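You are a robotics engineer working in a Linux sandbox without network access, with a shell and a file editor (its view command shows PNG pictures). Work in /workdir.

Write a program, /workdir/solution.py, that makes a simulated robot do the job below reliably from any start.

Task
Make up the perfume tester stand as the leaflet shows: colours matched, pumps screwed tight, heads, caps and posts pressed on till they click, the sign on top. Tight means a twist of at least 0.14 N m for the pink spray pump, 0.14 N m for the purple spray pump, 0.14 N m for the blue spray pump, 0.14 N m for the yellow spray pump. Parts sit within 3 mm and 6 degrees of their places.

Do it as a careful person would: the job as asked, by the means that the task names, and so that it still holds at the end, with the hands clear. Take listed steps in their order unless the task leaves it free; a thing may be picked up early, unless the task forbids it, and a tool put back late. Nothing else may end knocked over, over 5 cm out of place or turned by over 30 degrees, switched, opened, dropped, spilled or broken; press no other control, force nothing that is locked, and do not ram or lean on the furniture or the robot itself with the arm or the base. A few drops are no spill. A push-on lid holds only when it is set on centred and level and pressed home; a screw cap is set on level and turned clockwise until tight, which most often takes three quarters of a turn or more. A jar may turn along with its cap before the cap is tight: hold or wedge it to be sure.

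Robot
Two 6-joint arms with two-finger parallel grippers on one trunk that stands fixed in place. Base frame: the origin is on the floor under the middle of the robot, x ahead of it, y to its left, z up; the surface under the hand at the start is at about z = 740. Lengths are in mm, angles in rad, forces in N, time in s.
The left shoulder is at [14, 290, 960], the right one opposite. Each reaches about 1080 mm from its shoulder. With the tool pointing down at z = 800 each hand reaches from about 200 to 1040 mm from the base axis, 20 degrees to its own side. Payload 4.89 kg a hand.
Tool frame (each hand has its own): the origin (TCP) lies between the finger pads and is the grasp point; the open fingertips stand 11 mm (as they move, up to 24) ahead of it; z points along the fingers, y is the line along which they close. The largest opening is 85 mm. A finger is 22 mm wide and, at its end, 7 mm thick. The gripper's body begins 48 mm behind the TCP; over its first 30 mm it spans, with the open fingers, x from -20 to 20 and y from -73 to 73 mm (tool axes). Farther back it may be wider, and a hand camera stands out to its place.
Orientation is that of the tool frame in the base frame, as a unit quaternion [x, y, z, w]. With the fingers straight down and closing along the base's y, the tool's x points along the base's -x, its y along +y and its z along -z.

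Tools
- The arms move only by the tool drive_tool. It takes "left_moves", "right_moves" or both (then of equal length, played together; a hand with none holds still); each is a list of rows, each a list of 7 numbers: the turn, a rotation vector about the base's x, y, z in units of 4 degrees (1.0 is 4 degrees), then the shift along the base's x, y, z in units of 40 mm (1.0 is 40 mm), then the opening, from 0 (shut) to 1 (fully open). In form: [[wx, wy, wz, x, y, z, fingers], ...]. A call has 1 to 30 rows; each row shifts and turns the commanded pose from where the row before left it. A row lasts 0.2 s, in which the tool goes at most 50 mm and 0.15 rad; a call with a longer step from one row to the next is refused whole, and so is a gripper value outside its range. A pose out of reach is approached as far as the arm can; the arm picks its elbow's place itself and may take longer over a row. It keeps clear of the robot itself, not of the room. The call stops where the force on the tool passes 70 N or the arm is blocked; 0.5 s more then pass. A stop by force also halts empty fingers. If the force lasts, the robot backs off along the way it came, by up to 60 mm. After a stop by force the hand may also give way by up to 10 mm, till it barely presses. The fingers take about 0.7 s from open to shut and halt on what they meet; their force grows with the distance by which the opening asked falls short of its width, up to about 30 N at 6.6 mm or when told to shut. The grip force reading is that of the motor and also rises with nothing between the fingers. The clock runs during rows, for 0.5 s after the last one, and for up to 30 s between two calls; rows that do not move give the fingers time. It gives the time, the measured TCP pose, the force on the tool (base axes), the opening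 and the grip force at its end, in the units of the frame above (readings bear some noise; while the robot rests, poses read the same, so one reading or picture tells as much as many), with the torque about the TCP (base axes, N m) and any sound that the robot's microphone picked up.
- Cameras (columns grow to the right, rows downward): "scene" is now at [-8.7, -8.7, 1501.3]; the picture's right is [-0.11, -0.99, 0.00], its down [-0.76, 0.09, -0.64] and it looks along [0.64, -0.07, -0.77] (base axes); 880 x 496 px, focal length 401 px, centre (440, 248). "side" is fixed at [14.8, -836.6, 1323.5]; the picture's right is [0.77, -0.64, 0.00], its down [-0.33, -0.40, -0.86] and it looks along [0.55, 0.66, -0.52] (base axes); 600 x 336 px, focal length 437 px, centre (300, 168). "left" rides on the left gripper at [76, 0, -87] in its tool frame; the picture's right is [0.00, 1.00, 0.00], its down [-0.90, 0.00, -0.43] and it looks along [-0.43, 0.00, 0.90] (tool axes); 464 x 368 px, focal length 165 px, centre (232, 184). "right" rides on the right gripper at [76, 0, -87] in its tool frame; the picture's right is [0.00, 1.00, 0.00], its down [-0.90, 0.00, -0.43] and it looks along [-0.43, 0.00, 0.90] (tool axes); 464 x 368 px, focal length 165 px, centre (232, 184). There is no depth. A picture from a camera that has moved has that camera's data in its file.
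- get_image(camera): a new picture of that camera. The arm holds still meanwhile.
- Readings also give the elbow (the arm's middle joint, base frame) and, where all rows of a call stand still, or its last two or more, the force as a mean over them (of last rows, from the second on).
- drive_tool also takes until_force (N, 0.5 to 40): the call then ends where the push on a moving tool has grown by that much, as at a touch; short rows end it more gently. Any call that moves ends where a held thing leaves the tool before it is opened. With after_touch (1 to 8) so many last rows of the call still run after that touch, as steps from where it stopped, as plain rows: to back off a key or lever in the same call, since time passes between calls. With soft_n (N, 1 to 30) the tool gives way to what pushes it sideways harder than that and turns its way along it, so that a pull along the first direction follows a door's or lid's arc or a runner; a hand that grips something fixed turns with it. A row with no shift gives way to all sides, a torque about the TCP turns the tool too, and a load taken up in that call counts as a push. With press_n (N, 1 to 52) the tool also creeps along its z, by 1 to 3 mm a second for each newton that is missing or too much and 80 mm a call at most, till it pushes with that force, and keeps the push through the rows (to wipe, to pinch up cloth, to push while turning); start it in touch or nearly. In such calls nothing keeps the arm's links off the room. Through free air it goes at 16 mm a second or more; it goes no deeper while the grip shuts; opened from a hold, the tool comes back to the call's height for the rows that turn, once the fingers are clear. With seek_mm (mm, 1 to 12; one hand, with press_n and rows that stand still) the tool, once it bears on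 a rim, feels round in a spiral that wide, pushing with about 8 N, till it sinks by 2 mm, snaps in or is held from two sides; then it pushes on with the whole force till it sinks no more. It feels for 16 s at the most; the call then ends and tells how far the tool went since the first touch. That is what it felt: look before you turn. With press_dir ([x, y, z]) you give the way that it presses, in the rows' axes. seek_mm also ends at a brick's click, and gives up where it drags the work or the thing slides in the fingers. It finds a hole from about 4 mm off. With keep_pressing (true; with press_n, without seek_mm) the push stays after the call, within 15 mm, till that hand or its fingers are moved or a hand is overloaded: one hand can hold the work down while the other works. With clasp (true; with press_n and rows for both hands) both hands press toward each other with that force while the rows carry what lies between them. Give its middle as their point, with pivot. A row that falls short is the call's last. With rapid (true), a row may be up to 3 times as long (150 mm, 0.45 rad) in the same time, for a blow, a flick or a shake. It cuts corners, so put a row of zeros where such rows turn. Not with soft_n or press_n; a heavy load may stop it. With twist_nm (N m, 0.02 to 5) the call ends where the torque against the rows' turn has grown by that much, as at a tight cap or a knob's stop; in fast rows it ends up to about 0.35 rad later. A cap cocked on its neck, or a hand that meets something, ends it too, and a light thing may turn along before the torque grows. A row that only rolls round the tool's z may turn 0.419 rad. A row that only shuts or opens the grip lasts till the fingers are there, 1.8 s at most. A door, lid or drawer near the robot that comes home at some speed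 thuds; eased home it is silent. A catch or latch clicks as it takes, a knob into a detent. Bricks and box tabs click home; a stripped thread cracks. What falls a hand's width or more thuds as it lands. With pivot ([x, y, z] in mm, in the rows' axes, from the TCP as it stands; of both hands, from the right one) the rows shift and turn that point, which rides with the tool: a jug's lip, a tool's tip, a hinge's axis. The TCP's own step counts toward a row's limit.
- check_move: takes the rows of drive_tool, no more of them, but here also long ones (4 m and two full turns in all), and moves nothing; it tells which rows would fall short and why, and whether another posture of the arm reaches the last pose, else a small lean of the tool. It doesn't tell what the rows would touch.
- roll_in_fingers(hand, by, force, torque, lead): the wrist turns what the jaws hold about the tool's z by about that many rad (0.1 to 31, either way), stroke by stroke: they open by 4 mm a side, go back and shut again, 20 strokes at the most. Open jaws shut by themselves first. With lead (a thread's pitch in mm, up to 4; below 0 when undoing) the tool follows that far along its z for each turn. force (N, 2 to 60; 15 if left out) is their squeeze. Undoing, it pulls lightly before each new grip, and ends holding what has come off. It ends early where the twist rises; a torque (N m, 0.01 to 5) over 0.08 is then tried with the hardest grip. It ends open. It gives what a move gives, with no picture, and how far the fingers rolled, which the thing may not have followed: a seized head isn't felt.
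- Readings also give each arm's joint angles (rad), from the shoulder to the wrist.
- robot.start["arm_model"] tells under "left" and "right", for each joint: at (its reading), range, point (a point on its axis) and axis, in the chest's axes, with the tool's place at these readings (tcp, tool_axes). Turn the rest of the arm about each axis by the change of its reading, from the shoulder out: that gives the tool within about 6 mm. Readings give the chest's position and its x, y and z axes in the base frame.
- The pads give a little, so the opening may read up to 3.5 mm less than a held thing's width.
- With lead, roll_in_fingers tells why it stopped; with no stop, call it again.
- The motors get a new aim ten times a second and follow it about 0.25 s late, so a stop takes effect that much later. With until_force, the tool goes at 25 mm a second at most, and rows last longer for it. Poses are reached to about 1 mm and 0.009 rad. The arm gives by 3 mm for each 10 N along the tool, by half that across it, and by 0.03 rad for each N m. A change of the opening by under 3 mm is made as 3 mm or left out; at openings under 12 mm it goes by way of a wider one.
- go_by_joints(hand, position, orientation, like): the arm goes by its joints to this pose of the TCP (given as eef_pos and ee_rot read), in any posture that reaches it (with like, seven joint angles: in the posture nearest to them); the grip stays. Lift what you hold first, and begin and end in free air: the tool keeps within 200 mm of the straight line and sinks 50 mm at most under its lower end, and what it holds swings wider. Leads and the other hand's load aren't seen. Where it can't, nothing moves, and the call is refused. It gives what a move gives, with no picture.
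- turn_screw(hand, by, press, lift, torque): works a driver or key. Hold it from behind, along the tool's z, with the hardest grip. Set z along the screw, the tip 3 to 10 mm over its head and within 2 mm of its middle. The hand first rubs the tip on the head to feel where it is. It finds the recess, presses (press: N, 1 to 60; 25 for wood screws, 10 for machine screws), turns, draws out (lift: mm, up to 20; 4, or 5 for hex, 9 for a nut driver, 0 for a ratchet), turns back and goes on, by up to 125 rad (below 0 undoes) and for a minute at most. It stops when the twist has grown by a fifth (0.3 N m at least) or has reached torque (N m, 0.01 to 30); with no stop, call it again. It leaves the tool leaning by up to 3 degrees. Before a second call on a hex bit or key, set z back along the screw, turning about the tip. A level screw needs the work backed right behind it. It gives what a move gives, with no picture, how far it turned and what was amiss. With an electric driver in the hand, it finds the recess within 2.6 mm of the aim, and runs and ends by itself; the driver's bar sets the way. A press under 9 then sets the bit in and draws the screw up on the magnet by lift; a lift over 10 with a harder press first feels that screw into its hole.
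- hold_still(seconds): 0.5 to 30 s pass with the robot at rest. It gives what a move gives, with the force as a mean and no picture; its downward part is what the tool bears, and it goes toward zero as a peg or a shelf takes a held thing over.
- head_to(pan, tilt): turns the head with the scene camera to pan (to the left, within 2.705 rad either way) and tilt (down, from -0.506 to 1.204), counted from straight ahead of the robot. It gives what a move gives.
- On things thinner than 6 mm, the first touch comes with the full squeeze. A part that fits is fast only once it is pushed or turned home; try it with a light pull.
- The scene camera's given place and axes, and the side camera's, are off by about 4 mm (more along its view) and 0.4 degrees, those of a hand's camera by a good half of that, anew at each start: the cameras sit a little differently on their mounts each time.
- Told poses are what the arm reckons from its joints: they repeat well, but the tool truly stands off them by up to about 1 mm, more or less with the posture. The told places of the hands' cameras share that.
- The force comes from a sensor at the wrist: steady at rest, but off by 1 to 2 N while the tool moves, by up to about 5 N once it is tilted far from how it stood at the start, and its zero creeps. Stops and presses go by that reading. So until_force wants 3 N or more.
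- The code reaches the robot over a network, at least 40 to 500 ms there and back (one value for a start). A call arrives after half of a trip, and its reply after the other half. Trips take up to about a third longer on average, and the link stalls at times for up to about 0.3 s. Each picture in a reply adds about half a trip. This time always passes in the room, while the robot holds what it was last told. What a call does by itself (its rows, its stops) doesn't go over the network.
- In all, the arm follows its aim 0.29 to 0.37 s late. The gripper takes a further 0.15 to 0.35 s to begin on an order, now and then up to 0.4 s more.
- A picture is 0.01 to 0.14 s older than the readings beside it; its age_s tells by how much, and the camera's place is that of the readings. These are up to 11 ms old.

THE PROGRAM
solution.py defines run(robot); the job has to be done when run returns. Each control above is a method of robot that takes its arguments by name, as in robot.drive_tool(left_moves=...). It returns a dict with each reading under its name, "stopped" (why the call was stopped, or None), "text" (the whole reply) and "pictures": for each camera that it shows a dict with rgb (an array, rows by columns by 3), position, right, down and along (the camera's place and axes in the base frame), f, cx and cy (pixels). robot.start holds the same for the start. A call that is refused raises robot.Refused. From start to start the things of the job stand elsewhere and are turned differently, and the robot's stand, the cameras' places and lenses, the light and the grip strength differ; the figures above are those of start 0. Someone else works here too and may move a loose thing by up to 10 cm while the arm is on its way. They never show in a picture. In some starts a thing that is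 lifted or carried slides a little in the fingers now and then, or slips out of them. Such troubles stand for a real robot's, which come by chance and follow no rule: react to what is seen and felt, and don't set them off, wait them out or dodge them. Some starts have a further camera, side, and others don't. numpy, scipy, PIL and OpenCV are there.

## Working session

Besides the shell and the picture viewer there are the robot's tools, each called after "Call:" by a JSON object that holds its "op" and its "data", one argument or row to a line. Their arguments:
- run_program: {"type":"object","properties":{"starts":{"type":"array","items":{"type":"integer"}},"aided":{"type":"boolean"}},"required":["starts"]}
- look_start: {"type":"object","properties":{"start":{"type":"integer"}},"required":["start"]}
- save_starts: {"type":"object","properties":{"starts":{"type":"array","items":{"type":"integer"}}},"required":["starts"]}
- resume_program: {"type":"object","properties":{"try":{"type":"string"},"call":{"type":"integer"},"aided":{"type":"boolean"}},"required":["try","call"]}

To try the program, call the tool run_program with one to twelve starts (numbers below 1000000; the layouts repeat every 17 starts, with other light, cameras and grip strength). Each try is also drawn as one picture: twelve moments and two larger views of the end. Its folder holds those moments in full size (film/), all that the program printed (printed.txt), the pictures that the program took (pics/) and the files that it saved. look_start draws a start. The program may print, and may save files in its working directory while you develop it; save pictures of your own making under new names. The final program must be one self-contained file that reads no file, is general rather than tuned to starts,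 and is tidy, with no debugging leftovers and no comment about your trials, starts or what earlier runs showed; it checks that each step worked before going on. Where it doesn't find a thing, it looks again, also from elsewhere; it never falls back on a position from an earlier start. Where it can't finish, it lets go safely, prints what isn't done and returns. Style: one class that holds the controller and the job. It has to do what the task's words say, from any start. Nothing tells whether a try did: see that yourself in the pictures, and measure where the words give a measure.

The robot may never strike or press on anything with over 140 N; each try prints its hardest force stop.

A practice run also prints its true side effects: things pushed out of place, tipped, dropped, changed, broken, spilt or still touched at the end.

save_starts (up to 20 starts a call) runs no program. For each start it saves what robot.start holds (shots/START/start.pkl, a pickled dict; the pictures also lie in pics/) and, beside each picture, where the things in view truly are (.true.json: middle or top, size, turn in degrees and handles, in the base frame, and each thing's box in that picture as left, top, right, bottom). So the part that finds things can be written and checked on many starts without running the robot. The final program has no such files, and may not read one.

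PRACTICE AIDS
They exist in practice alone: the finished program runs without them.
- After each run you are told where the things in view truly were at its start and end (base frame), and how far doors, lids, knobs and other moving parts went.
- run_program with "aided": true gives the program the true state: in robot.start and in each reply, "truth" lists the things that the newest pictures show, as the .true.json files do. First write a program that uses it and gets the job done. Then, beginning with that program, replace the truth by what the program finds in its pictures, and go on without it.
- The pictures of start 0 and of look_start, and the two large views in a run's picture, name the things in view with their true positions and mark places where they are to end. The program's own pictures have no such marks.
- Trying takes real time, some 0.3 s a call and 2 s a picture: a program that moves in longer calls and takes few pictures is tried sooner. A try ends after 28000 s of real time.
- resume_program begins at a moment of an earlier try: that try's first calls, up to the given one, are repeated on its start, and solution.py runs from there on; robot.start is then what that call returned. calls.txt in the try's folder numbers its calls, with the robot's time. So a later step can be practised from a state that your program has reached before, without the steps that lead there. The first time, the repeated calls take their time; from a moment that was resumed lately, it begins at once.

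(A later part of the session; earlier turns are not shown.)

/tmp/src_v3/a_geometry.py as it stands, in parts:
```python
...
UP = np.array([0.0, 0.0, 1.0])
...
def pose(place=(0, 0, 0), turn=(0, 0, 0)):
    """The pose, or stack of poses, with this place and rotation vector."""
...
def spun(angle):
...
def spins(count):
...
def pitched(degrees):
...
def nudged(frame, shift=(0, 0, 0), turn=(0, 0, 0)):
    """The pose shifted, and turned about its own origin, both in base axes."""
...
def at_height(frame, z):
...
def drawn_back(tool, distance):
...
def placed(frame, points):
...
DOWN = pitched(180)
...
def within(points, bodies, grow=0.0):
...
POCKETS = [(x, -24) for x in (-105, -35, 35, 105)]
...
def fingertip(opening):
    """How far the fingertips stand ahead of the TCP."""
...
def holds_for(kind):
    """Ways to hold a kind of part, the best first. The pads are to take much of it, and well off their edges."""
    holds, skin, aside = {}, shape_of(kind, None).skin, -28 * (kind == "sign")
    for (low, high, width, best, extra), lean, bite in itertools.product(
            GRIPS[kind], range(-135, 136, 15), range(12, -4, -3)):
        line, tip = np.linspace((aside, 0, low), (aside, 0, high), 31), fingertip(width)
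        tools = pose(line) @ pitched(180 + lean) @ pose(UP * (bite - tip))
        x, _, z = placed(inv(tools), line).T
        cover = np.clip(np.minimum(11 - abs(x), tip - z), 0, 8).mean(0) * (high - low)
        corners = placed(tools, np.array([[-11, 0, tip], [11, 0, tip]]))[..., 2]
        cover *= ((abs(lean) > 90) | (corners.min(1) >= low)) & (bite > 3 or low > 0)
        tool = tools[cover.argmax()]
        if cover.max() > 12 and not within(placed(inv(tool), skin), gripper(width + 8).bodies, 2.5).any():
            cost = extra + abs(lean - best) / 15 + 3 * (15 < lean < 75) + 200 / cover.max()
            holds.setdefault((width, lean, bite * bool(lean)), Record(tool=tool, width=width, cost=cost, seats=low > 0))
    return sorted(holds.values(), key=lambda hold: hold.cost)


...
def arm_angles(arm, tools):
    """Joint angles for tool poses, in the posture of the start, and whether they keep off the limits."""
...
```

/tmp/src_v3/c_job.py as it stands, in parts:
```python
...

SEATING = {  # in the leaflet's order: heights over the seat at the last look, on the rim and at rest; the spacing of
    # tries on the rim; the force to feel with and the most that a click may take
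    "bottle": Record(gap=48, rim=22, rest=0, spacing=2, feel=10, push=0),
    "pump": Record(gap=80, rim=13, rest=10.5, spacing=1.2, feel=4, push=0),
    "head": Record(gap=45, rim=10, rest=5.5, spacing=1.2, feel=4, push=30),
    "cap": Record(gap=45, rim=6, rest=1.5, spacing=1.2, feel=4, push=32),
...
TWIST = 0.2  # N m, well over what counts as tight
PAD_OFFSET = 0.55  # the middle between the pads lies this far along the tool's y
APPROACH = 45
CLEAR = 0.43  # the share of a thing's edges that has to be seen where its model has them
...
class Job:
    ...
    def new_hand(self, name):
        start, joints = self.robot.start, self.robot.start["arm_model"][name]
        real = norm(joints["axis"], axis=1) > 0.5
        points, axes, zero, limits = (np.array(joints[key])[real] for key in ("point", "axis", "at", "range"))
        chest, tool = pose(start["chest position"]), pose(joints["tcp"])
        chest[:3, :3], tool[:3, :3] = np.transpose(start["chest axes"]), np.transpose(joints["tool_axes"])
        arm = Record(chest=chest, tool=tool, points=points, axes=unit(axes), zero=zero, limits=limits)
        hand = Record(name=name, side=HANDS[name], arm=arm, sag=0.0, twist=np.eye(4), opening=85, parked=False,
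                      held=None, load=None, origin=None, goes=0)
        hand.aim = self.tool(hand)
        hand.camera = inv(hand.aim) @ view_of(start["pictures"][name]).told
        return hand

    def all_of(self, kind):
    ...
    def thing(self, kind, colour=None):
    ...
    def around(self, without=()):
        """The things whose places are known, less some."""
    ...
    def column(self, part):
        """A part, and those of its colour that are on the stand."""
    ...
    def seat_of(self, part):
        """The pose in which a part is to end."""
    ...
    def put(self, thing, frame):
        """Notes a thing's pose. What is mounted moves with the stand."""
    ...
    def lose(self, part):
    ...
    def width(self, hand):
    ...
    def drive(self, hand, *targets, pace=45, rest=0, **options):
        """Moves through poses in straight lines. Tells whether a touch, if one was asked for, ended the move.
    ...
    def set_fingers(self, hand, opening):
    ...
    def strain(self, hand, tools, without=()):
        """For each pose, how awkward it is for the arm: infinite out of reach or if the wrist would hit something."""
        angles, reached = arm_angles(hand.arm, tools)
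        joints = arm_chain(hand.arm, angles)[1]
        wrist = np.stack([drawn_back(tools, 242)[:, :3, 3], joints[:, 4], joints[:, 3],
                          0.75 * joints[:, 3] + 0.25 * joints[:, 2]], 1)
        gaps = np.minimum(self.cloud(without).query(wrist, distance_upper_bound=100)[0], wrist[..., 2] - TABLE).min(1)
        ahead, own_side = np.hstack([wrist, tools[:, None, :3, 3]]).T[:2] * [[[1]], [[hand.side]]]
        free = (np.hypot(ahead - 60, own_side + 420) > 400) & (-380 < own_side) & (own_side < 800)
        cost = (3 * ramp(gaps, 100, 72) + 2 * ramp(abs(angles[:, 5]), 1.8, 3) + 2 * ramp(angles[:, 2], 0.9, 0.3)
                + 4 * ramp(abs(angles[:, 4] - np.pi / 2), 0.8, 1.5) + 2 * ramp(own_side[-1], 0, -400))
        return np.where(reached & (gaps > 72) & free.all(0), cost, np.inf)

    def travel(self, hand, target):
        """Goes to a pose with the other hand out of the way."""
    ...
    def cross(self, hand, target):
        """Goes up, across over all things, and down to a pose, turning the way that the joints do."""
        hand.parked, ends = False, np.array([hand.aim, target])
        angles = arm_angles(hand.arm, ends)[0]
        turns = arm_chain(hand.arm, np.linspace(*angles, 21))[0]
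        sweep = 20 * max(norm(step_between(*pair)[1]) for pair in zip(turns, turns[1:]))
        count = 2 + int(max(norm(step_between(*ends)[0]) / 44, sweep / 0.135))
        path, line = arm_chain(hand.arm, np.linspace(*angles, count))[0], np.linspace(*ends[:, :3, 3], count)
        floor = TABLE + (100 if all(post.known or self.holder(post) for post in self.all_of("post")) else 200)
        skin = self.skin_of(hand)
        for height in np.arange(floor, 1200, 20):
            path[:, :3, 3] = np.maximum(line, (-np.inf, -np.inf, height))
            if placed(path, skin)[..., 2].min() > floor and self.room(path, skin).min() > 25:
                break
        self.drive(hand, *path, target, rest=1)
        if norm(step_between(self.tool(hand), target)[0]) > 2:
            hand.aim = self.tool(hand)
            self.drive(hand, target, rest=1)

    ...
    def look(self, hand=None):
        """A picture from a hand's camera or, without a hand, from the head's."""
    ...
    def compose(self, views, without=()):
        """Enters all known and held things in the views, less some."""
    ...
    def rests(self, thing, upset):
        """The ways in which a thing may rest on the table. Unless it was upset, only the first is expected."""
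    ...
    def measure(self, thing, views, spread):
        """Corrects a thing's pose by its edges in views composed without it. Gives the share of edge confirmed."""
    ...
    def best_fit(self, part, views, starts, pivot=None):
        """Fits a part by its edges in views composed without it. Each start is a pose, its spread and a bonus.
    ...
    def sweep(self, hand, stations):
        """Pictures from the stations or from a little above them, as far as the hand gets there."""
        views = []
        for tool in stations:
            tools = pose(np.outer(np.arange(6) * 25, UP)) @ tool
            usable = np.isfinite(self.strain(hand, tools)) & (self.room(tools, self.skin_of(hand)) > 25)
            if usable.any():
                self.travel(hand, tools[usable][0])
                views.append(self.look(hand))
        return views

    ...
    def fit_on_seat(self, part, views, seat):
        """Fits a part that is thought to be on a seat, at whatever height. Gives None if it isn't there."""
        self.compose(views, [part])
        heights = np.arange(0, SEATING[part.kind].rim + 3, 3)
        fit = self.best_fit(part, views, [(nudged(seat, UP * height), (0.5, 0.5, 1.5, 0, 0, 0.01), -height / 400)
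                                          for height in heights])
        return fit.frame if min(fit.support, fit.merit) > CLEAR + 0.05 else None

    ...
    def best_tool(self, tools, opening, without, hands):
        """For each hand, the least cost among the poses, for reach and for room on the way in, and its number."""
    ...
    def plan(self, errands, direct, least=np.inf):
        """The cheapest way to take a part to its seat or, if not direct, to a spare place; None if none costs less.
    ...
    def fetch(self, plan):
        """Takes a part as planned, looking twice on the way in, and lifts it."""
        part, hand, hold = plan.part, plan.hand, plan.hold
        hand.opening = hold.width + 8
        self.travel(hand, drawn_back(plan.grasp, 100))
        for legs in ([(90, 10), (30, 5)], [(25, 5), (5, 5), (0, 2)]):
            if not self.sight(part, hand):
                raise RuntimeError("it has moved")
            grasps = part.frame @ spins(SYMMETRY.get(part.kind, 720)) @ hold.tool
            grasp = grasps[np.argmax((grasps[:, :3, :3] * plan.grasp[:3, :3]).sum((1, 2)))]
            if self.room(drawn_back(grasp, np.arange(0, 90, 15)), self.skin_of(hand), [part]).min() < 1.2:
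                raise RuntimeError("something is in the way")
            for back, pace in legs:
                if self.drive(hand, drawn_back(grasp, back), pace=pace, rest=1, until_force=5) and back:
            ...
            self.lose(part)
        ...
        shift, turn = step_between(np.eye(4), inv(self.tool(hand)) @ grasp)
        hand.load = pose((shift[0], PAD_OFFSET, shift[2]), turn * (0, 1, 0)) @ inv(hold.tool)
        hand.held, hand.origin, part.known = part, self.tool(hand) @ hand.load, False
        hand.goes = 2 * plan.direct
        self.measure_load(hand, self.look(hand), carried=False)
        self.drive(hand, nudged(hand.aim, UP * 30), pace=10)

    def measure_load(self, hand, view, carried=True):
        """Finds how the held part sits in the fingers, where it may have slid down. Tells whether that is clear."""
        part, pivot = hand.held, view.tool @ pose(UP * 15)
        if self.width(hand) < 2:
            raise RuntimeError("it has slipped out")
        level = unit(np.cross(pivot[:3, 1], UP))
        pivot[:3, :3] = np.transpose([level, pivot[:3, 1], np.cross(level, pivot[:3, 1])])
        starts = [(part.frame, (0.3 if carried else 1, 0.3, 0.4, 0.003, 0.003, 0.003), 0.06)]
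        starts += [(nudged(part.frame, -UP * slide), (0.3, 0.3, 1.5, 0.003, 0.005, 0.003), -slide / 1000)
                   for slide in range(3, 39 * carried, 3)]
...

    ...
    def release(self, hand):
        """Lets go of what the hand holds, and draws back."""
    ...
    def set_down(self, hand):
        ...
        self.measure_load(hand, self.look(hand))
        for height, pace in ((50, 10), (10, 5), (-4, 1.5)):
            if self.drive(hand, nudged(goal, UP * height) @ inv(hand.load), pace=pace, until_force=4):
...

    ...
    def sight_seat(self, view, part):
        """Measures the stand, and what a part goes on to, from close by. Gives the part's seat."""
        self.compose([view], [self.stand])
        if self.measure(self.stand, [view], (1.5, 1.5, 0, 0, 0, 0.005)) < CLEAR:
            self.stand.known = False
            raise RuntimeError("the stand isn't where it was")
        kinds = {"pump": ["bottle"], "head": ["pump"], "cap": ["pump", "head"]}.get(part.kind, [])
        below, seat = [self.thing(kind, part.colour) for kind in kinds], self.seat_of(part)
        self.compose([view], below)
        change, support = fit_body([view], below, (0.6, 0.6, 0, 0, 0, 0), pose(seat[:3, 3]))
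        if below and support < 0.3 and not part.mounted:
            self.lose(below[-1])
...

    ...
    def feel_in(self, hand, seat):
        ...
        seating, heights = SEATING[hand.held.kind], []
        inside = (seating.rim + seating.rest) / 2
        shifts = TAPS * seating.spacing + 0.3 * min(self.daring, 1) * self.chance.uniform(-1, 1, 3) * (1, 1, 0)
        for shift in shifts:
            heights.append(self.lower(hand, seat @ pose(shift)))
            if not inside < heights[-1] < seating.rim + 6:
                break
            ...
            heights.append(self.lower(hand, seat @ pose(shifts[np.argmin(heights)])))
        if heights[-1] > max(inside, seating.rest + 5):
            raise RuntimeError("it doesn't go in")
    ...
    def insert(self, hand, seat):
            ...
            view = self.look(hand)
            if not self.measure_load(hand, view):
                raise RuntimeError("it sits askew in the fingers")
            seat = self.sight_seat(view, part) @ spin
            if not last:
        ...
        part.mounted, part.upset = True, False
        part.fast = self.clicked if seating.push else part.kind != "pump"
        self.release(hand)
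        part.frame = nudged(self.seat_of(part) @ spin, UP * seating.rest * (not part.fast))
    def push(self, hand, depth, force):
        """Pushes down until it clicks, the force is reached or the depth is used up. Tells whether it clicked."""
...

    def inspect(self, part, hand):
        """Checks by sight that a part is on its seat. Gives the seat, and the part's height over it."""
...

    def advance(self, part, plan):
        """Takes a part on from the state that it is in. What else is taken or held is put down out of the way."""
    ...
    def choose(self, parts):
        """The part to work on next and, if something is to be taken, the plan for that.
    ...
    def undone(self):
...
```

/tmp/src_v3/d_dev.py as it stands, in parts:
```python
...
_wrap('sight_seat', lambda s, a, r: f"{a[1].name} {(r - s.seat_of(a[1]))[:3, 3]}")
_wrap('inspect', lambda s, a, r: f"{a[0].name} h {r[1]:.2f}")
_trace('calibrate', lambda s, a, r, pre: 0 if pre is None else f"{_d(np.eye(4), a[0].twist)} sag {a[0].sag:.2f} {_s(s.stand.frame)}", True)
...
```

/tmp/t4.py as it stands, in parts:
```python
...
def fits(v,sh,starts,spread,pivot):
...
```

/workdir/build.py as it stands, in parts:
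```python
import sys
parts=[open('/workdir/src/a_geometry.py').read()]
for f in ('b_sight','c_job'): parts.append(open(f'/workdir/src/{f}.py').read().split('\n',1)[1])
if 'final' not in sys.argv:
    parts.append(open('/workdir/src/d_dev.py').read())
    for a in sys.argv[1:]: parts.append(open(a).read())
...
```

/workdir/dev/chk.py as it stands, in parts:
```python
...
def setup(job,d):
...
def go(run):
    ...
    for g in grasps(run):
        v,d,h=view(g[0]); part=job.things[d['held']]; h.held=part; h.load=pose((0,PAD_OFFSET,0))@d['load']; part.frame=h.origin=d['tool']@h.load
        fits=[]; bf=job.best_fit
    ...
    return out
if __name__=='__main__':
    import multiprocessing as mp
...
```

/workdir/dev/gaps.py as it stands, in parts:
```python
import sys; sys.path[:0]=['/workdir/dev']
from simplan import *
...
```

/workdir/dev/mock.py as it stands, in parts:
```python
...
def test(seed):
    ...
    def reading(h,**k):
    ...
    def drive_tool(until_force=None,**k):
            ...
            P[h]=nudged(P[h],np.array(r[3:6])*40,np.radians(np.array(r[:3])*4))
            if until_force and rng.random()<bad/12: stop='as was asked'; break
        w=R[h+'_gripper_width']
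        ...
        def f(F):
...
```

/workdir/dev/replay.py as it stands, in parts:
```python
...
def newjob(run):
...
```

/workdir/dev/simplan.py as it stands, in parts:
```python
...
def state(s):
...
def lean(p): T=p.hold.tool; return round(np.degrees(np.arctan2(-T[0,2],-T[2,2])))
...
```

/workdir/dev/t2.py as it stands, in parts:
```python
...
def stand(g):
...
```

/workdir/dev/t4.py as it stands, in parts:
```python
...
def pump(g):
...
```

```bash
cd /workdir && python - <<'E'
p='src/c_job.py'; s=open(p).read()
def rep(old,new,count=1):
    global s
    assert s.count(old)==count,(old,s.count(old)); s=s.replace(old,new)
rep("PAD_OFFSET = 0.55  # the middle between the pads lies this far along the tool's y\n","")
rep("""held=None, load=None, origin=None, goes=0)""","""held=None, load=None, origin=None, grip=0, goes=0, middles=[0.0])""")
rep("""        free = (np.hypot(ahead - 60, own_side + 420) > 400) & (-380 < own_side) & (own_side < 800)
""","""        free = ((np.hypot(ahead, own_side) > 195) & (np.hypot(ahead - 60, own_side + 420) > 400)
                & (-380 < own_side) & (own_side < 800))
""")
rep('''        """Goes up, across over all things, and down to a pose, turning the way that the joints do."""
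''','''        """Goes up, across over all things, and down to a pose, turning the way that the joints do.

        Where the arm would be stretched straight, the way is drawn in toward the robot.
        """
''')
rep("""            path[:, :3, 3] = np.maximum(line, (-np.inf, -np.inf, height))
""","""            path[:, :3, 3] = np.maximum(line, (-np.inf, -np.inf, height))
            for _ in range(8):
                if not (stretched := arm_angles(hand.arm, path)[0][:, 2] < 0.2).any():
                    break
                path[stretched, 0, 3] -= 10
""")
rep("""        views = []
        for tool in stations:
""","""        views, hand.opening = [], 0 if hand.held else 85
        for tool in stations:
""")
rep("""        fit = self.best_fit(part, views, [(nudged(seat, UP * height), (0.5, 0.5, 1.5, 0, 0, 0.01), -height / 400)
                                          for height in heights])
""","""        starts = [(nudged(seat, UP * height), (0.5, 0.5, 1.5, 0, 0, 0.01), -height / 400) for height in heights]
        starts += [(frame, (1.5, 1.5, 1.5, 0.08, 0.08, 0.01), bonus - 0.08) for frame, _, bonus in starts[1:]]
        fit = self.best_fit(part, views, starts)
""")
rep("""        hand.load = pose((shift[0], PAD_OFFSET, shift[2]), turn * (0, 1, 0)) @ inv(hold.tool)
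        hand.held, hand.origin, part.known = part, self.tool(hand) @ hand.load, False
        hand.goes = 2 * plan.direct
        self.measure_load(hand, self.look(hand), carried=False)
""","""        hand.load = pose((shift[0], np.median(hand.middles), shift[2]), turn * (0, 1, 0)) @ inv(hold.tool)
        hand.held, hand.origin, part.known = part, self.tool(hand) @ hand.load, False
        hand.grip, hand.goes = self.width(hand), 2 * plan.direct
        self.measure_load(hand, self.look(hand), carried=False)
        hand.middles.append((hand.load @ hold.tool)[1, 3])
""")
rep('''        """Finds how the held part sits in the fingers, where it may have slid down. Tells whether that is clear."""
''','''        """Finds how the held part sits in the fingers, where it may have slid down. Tells whether that is clear.

        Sideways it lies in the middle between the pads, which gets better known with each part taken.
        """
''')
rep("""        starts = [(part.frame, (0.3 if carried else 1, 0.3, 0.4, 0.003, 0.003, 0.003), 0.06)]
""","""        shifts = (0.3, 0.3, 0.4) if carried else (1, max(1 / len(hand.middles), 0.3), 0.4)
        starts = [(part.frame, (*shifts, 0.003, 0.003, 0.003), 0.06)]
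""")
rep("""        for height, pace in ((50, 10), (10, 5), (-4, 1.5)):""","""        for height, pace in ((50, 10), (10, 5), (-12, 1.5)):""")
rep("""        self.compose([view], [self.stand])
        if self.measure(self.stand, [view], (1.5, 1.5, 0, 0, 0, 0.005)) < CLEAR:
            self.stand.known = False
            raise RuntimeError("the stand isn't where it was")
""","""        self.compose([view], [self.stand])
        fit = self.best_fit(self.stand, [view], [
            (self.stand.frame @ pose((x, y, 0)), (1.5, 1.5, 0, 0, 0, 0.005), -0.1 * bool(x or y))
            for x, y in ((0, 0), (3, 0), (-3, 0), (0, 3), (0, -3))])
        if fit.support < CLEAR:
            self.stand.known = False
            raise RuntimeError("the stand isn't where it was")
        self.put(self.stand, fit.frame)
""")
rep("""            if not self.measure_load(hand, view):
                raise RuntimeError("it sits askew in the fingers")
""","""            if not self.measure_load(hand, view) or abs(self.width(hand) - hand.grip) > 3:
                raise RuntimeError("it sits askew in the fingers")
""")
a=s.index("    def inspect(self, part, hand):"); b=s.index("    def advance(self, part, plan):")
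s=s[:a]+'''    def proud(self, part):
        """How high a mounted part stands over its seat."""
        return (part.frame - self.seat_of(part))[2, 3]

    def inspect(self, part, hand):
        """Looks at a mounted part and notes its height. Gives its seat, and whether the part is seen there."""
        view = self.look(hand)
        seat = self.sight_seat(view, part)
        if (frame := self.fit_on_seat(part, [view], seat)) is not None:
            part.frame = at_height(self.seat_of(part), frame[2, 3])
        return seat, frame is not None

    def from_above(self, part, tips, opening):
        """Brings a hand over a mounted part. Gives the hand, and its pose with the tips that high over the seat."""
        holds = spins(24) @ pose(UP * (tips + fingertip(opening))) @ DOWN
        frame = at_height(self.seat_of(part), part.frame[2, 3])
        costs, picks = self.best_tool(frame @ holds, opening, self.column(part), self.hands)
        if np.isinf(costs).all():
            raise RuntimeError("there is no room over it")
        index = np.argmin(costs + [2 * hand.parked for hand in self.hands])
        hand, hold = self.hands[index], holds[picks[index]]
        hand.opening = opening
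        self.travel(hand, drawn_back(frame @ hold, APPROACH))
        tool = self.inspect(part, hand)[0] @ hold
        self.drive(hand, drawn_back(tool, APPROACH - 15 + self.proud(part)), pace=10, rest=1)
        return hand, tool

    def press(self, part):
        """Presses a part home with the shut fingertips, which also feel whether it is there and how high it stands.

        One that is down but silent after two full presses is home, too. One that stays high is to be set on anew.
        """
        seating, self.clicked = SEATING[part.kind], False
        hand, tool = self.from_above(part, part.shape.corners[:, 2].max(), 0)
        for back, pace in ((max(self.proud(part), seating.rest) + 5, 5), (-8, 1.2)):
            if self.drive(hand, drawn_back(tool, back), pace=pace, until_force=5):
                break
        if (self.tool(hand) - tool)[2, 3] < -4:
            self.lose(part)
            raise RuntimeError("it isn't on its seat")
        self.push(hand, 8, 50 if seating.push else 15)
        height = (self.tool(hand) - tool)[2, 3]
        part.frame, part.mounted = nudged(self.seat_of(part), UP * height), height < 4
        part.fast, part.pressed = part.mounted and (self.clicked or part.pressed or not seating.push), part.mounted
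        self.drive(hand, drawn_back(tool, APPROACH + height), pace=15, rest=1)

    def screw(self, pump):
        """Turns a pump down until the twist is well over what counts as tight, and checks that it sits low."""
        hand, tool = self.from_above(pump, 4, 42)
        if self.drive(hand, drawn_back(tool, max(self.proud(pump), 0)), pace=4, rest=1, until_force=6):
            raise RuntimeError("the fingers met something")
        self.set_fingers(hand, 0)
        if abs(self.width(hand) - 28.5) > 3:
            self.lose(pump)
            raise RuntimeError("the fingers missed it")
        for _ in range(5):
            self.reading = self.robot.roll_in_fingers(hand=hand.name, by=8, force=30, torque=TWIST, lead=3)
            if tight := "torque asked" in (self.reading["stopped"] or ""):
                pump.frame = self.seat_of(pump)
                break
        hand.aim = self.tool(hand)
        self.set_fingers(hand, 44)
        self.release(hand)
        self.inspect(pump, hand)
        pump.fast = tight and self.proud(pump) < 3.5

    def finish(self, part, hand):
        """Makes a mounted part fast, unless the hand that is still over it has done so and sees it at home."""
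        if not (part.fast and hand and self.inspect(part, hand)[1] and self.proud(part) < 3.5):
            (self.screw if part.kind == "pump" else self.press)(part)
        if not part.fast:
            raise RuntimeError("it isn't fast yet")
        part.frame, part.done = self.seat_of(part), True

'''+s[b:]
rep("""        part.fast = self.clicked if seating.push else part.kind != "pump"
""","""        part.fast = part.pressed = self.clicked if seating.push else part.kind != "pump"
""")
open(p,'w').write(s)

p='src/d_dev.py'; s=open(p).read()
rep("""f"{a[0].name} h {r[1]:.2f}")""","""f"{a[0].name} {r[1]} h {s.proud(a[0]):.2f}")""")
open(p,'w').write(s)
E
grep -n "PAD_OFFSET" -r dev/*.py src | cut -c1-80
```

```text
dev/chk.py:15:        v,d,h=view(g[0]); part=job.things[d['held']]; h.held=part;
dev/t5.py:9:    v,d,h=view(n0); part=job.things[d['held']]; h.held=part; h.load=
```

```bash
cd /workdir && python - <<'E'
p='src/c_job.py'; s=open(p).read()
def rep(old,new,count=1):
    global s
    assert s.count(old)==count,(old,s.count(old)); s=s.replace(old,new)
a=s.index("SEATING = {"); b=s.index("RESTS =")
s=s[:a]+'''SEATING = {  # in the leaflet's order: heights over the seat at the last look, on the rim, surely inside and at rest;
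    # the spacing of tries on the rim; the force to feel with and the most that a click may take
    "bottle": Record(gap=48, rim=22, inside=11, rest=0, spacing=2, feel=10, push=0),
    "pump": Record(gap=80, rim=13, inside=11.8, rest=10.5, spacing=1.2, feel=4, push=0),
    "head": Record(gap=45, rim=10, inside=7.8, rest=5.5, spacing=1.2, feel=4, push=30),
    "cap": Record(gap=45, rim=6, inside=3.8, rest=1.5, spacing=1.2, feel=4, push=32),
    "post": Record(gap=42, rim=19.5, inside=15, rest=2, spacing=1.2, feel=5, push=45),
    "sign": Record(gap=45, rim=24, inside=12, rest=0, spacing=1.2, feel=6, push=0)}
'''+s[b:]
rep("""        inside = (seating.rim + seating.rest) / 2
""","")
rep("if not inside < heights","if not seating.inside < heights")
rep("max(inside, seating.rest + 5)","max(seating.inside, seating.rest + 5)")
open(p,'w').write(s)
p='src/a_geometry.py'; s=open(p).read()
rep("""    return sorted(holds.values(), key=lambda hold: hold.cost)
""","""    if kind == "pump":  # by the two ends of the collar, clear of the tube and the stem
        for side in (1, -1):
            tool = pose((5 + fingertip(24.5), 0, 12.25)) @ pitched(-90) @ spun(side * np.pi / 2)
            holds[side] = Record(tool=tool, width=24.5, cost=14, seats=False)
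    return sorted(holds.values(), key=lambda hold: hold.cost)
""")
open(p,'w').write(s)
E
sed -i 's/pose((0,PAD_OFFSET,0))@d/d/' dev/chk.py
cat > dev/stress.py <<'E'
"""share of random places near other things for which there is a plan"""
import sys; sys.path[:0]=['/workdir/dev']
from simplan import *
def one(a):
    kind,seed,lo,hi=a; rng=np.random.default_rng(seed); job=state(seed%17)
    order=list(SEATING)
    for t in job.undone():
        if t.known and order.index(t.kind)<order.index(kind): t.frame,t.mounted,t.done=job.seat_of(t),True,True
    part=next(t for t in job.all_of(kind) if t.known); rests=job.rests(part,False)
    others=job.around([part]); trees=[cKDTree(placed(o.frame,o.shape.skin)[:,:2]) for o in others]
    while True:
        F=pose(rng.uniform((430,-620,0),(940,420,0)))@spun(rng.uniform(0,7))@rests[0]
        P=placed(F,part.shape.skin[::2]); gaps=[t.query(P[:,:2],distance_upper_bound=60)[0].min() for t in trees]; i=np.argmin(gaps)
        if lo<gaps[i]<hi and not any(within(placed(inv(o.frame),P*(1,1,0)+(0,0,745)),o.shape.bodies).any() for o in others): break
    part.frame=F; t0=time.process_time()
    p=job.choose([part])[1]
    return kind,seed,None if p is None else 'M' if p.part is not part else 'D' if p.direct else f'R{p.hold.width:.0f}',others[i].kind,round(gaps[i]),F[:2,3].round(),round(time.process_time()-t0,1)
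if __name__=='__main__':
    import multiprocessing as mp, collections
    n,lo,hi=map(int,sys.argv[1:4])
    with mp.Pool(2) as p:
        for kind in sys.argv[4:]:
            R=p.map(one,[(kind,s,lo,hi) for s in range(n)],1)
            print(kind,collections.Counter(r[2] for r in R),'t',max(r[-1] for r in R),[(r[1],*r[3:6]) for r in R if r[2] is None],flush=True)
E
export OMP_NUM_THREADS=1 OPENBLAS_NUM_THREADS=1; time python dev/simplan.py 16 13 3; time python dev/stress.py 60 1 30 pump head cap bottle; python dev/gaps.py | tail -9
```

```text
16 bo: l1/0 l1/0 l1/0 l3/-15 | pu: r6/-60 r7/-60 Rr7/-90 l5/-45 Rr16/90 r5/-45 | he: r3/0 r3/0 r3/0 r4/0 | ca: r2/0 r2/0 r3/0 r4/-15 | po: l3/0 l3/-15 | si: r4/-30 73s
13 bo: l1/0 l2/0 l2/0 l4/0 | pu: l8/-45 r8/-60 r13/-75 Rr5/-75 r8/-45 | he: r3/0 r3/0 r3/0 r3/0 | ca: r2/0 r2/0 r2/0 r3/15 | po: l3/0 l3/0 | si: l2/0 62s
3 bo: l2/0 l2/0 l3/0 l2/-15 | pu: r6/-45 r6/-60 Rr6/-75 l5/-45 Rr7/-75 l7/-45 | he: r4/0 r3/0 r3/0 r3/0 | ca: r2/0 r2/0 r2/0 r2/0 | po: l3/0 l4/-15 | si: r2/0 54s
pump Counter({'D': 30, 'R29': 19, 'R4': 10, 'R24': 1}) t 9.3 []
head Counter({'D': 56, 'M': 3, None: 1}) t 9.2 [(57, 'stand', 5, array([ 779., -133.]))]
cap Counter({'D': 60}) t 11.1 []
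bottle Counter({'D': 60}) t 4.9 []
16 leaflet [1020.  -94.] rack [ 810. -315.] -90 ['rack-cap 21', 'sign-cap 27', 'bottle-sign 31', 'pump-rack 28', 'cap-rack 21', 'cap-sign 27', 'head-cap 26']
stand x [435. 465. 683. 706.] y [-164. -137.   33.   43.] r [448. 724.] rsh [471. 720. 733.] gap [14. 19. 33.]
rack x [609. 649. 772. 810.] y [-465. -464. -266. -264.] r [731. 890.] rsh [621. 786. 811.] gap [ 1.  6. 29.]
block x [609. 649. 770. 810.] y [182. 182. 380. 380.] r [651. 874.] rsh [612. 776. 811.] gap [19. 19. 34.]
sign x [652. 679. 874. 879.] y [-88. -85. 179. 198.] r [657. 879.] rsh [683. 913. 917.] gap [17. 19. 37.]
bottle x [387. 419. 821. 948.] y [-203.   25.  462.  538.] r [417. 981.] rsh [396. 829. 948.] gap [17. 26. 49.]
pump x [405. 479. 876. 928.] y [-614. -579.  -92.   20.] r [ 407. 1083.] rsh [460. 899. 958.] gap [ 1. 15. 42.]
cap x [346. 413. 878. 943.] y [-622. -551. -143.   70.] r [ 452. 1012.] rsh [377. 884. 946.] gap [12. 26. 45.]
head x [349. 409. 863. 945.] y [-653. -589.  -87.   27.] r [ 354. 1004.] rsh [402. 873. 946.] gap [20. 31. 44.]
real	1m57.604s
user	3m6.265s
sys	0m4.073s

real	5m38.210s
user	10m46.688s
sys	0m13.980s
```

```bash
cd /workdir && cat > dev/t14.py <<'E'
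"""fit_on_seat: present part and the (absent) next part"""
import sys; sys.path[:0]=['/workdir/dev']
from chk import *
NEXT=dict(bottle='pump',pump='head',head='cap')
def go(run):
    job=newjob(run); out=[]; job.pockets={}
    log=open(f'/workdir/runs/{run}/log.txt').read()
    for m in list(re.finditer(r'look (\d+)\n(?:(?!.*look ).*\n){0,7}?.* inspect (\w+) (\w+) h (\S+)',log))[::2]:
        if m[3] not in NEXT or float(m[4])>3.5: continue
        d=raw(run,int(m[1])); setup(job,d); h=next(h for h in job.hands if h.name==d['hand']); h.sag=0; h.twist=inv(d['told'])@d['frame']; v=mk(job,d)
        part=job.thing(m[3],m[2]); q=(inv(job.stand.frame)@part.frame)[:2,3]; job.pockets[m[2]]=min(POCKETS,key=lambda p:norm(p-q))
        job.sight_seat(v,part); part.frame=job.seat_of(part); bf=job.best_fit
        for t in (part,job.thing(NEXT[m[3]],m[2])):
            seat=job.sight_seat(v,t); fits=[]; job.best_fit=lambda *a:(fits.append(bf(*a)) or fits[-1]); job.fit_on_seat(t,[v],seat); job.best_fit=bf; f=fits[-1]
            out.append((t.kind,t is part,min(f.support,f.merit),(f.frame-seat)[2,3]))
    return out
if __name__=='__main__':
    import multiprocessing as mp
    with mp.Pool(2) as p: R=sum(p.map(go,[r[5:] for r in sorted(glob.glob('runs/015*'))]),[])
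    for k in SEATING:
        for there in (True,False):
            a=np.array([r[2:] for r in R if r[:2]==(k,there)])
            if len(a): print(k,there,len(a),np.percentile(a[:,0],[0,10,50,90,100]).round(2),'h',np.percentile(a[:,1],[0,50,100]).round(1))
E
export OMP_NUM_THREADS=1 OPENBLAS_NUM_THREADS=1; time timeout 500 python dev/t14.py
```

```text
bottle True 24 [0.82 0.84 0.88 0.91 0.92] h [-0.5  0.7  1.9]
pump False 24 [0.05 0.12 0.2  0.27 0.28] h [-1.   2.4 14. ]
head True 26 [0.75 0.79 0.86 0.91 0.92] h [-1.5  0.2  5.8]
cap False 26 [0.15 0.17 0.25 0.41 0.51] h [-0.9  0.6  9.6]
real	0m19.044s
user	0m35.815s
sys	0m0.493s
```

```bash
cd /workdir && export OMP_NUM_THREADS=1 OPENBLAS_NUM_THREADS=1; time timeout 560 python dev/mock.py 0 2
```

```text
1 16 ['it has moved', "it isn't on its seat", 'the fingers met something'] Not done: pink bottle, blue bottle, pink pump, purple pump, 
0 25 ["it isn't on its seat", 'the fingers met something'] Not done: pink bottle, purple bottle, blue bottle, yellow bo
real	0m46.422s
user	1m14.188s
sys	0m0.723s
```

```bash
cd /workdir && export OMP_NUM_THREADS=1 OPENBLAS_NUM_THREADS=1; sed -i "s|if until_force and rng.random()<bad/12:|if until_force and rng.random()<(.15 if not r[6] and abs(r[5])<.04 else bad/12):|" dev/mock.py; cat > /tmp/t.py <<'E'
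import sys; sys.path[:0]=['/workdir/dev']
from chk import *
run='015_start20'; job=newjob(run); job.pockets={}
for ns in ([98],[99,100,101,102]):
    V=[]
    for n in ns:
        d=raw(run,n); setup(job,d); h=next(h for h in job.hands if h.name==d['hand']); h.sag=0; h.twist=inv(d['told'])@d['frame']; V.append(mk(job,d))
    part=job.thing('head','blue'); q=(inv(job.stand.frame)@part.frame)[:2,3]; job.pockets['blue']=min(POCKETS,key=lambda p:norm(p-q))
    bf=job.best_fit; fits=[]; job.best_fit=lambda *a:(fits.append(bf(*a)) or fits[-1]); job.fit_on_seat(part,V,job.seat_of(part)); job.best_fit=bf; f=fits[-1]; print(f.support,f.merit,(f.frame-job.seat_of(part))[:3,3],f.frame[:3,2])
E
python /tmp/t.py; time timeout 540 python dev/mock.py 0 2
```

```text
0.8442255530151527 0.7933789495144127 [ 2.58 -1.75 10.82] [-0.02 -0.02  1.  ]
0.834165630677503 0.8746479493488662 [2.34 0.98 6.27] [-0.01 -0.04  1.  ]
0 18 ["it doesn't go in", 'it has moved', "it isn't fast yet", "it isn't on its seat", 'the fingers met something', "the stand isn't where it was"] The stand is made up.
1 34 ["it doesn't go in", "it isn't fast yet", 'it sits askew in the fingers', 'the fingers met something', "the stand isn't where it was", 'there is no way to take it'] Not done: purple head, pink cap, purple cap, blue cap, yello
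real	2m23.652s
user	3m41.759s
sys	0m0.773s
```

```bash
cd /workdir && export OMP_NUM_THREADS=1 OPENBLAS_NUM_THREADS=1; sed -i 's/min(fit.support, fit.merit) > CLEAR + 0.05 else/min(fit.support, fit.merit) > CLEAR + 0.12 else/' src/c_job.py; cat > /tmp/t.py <<'E'
import sys; sys.path[:0]=['/workdir/dev']
from simplan import *
order=list(SEATING)
for kind,h in (('bottle',22),('head',5.5),('cap',6),('post',8),('sign',10)):
    job=state(1)
    for t in job.undone():
        if order.index(t.kind)<=order.index(kind): t.frame,t.mounted,t.done,t.known=job.seat_of(t),True,True,True
    part=job.all_of(kind)[-1 if kind in('post','sign') else 1]; part.mounted=part.done=False; part.frame=nudged(part.frame,UP*h)
    p=job.choose([part])[1]; print(kind,p and (p.direct,round(p.cost,1),lean(p),p.part.name))
E
python /tmp/t.py; python build.py; python -m pyflakes solution.py 2>/dev/null | head; awk 'length>120' src/[abc]*.py | wc -l
```

```text
bottle (True, np.float64(1.3), 0, 'purple bottle')
head (True, np.float64(4.7), 0, 'purple head')
cap (True, np.float64(3.4), 0, 'purple cap')
post (True, np.float64(1.8), 0, 'the post')
sign (True, np.float64(1.2), 0, 'the sign')
0
```

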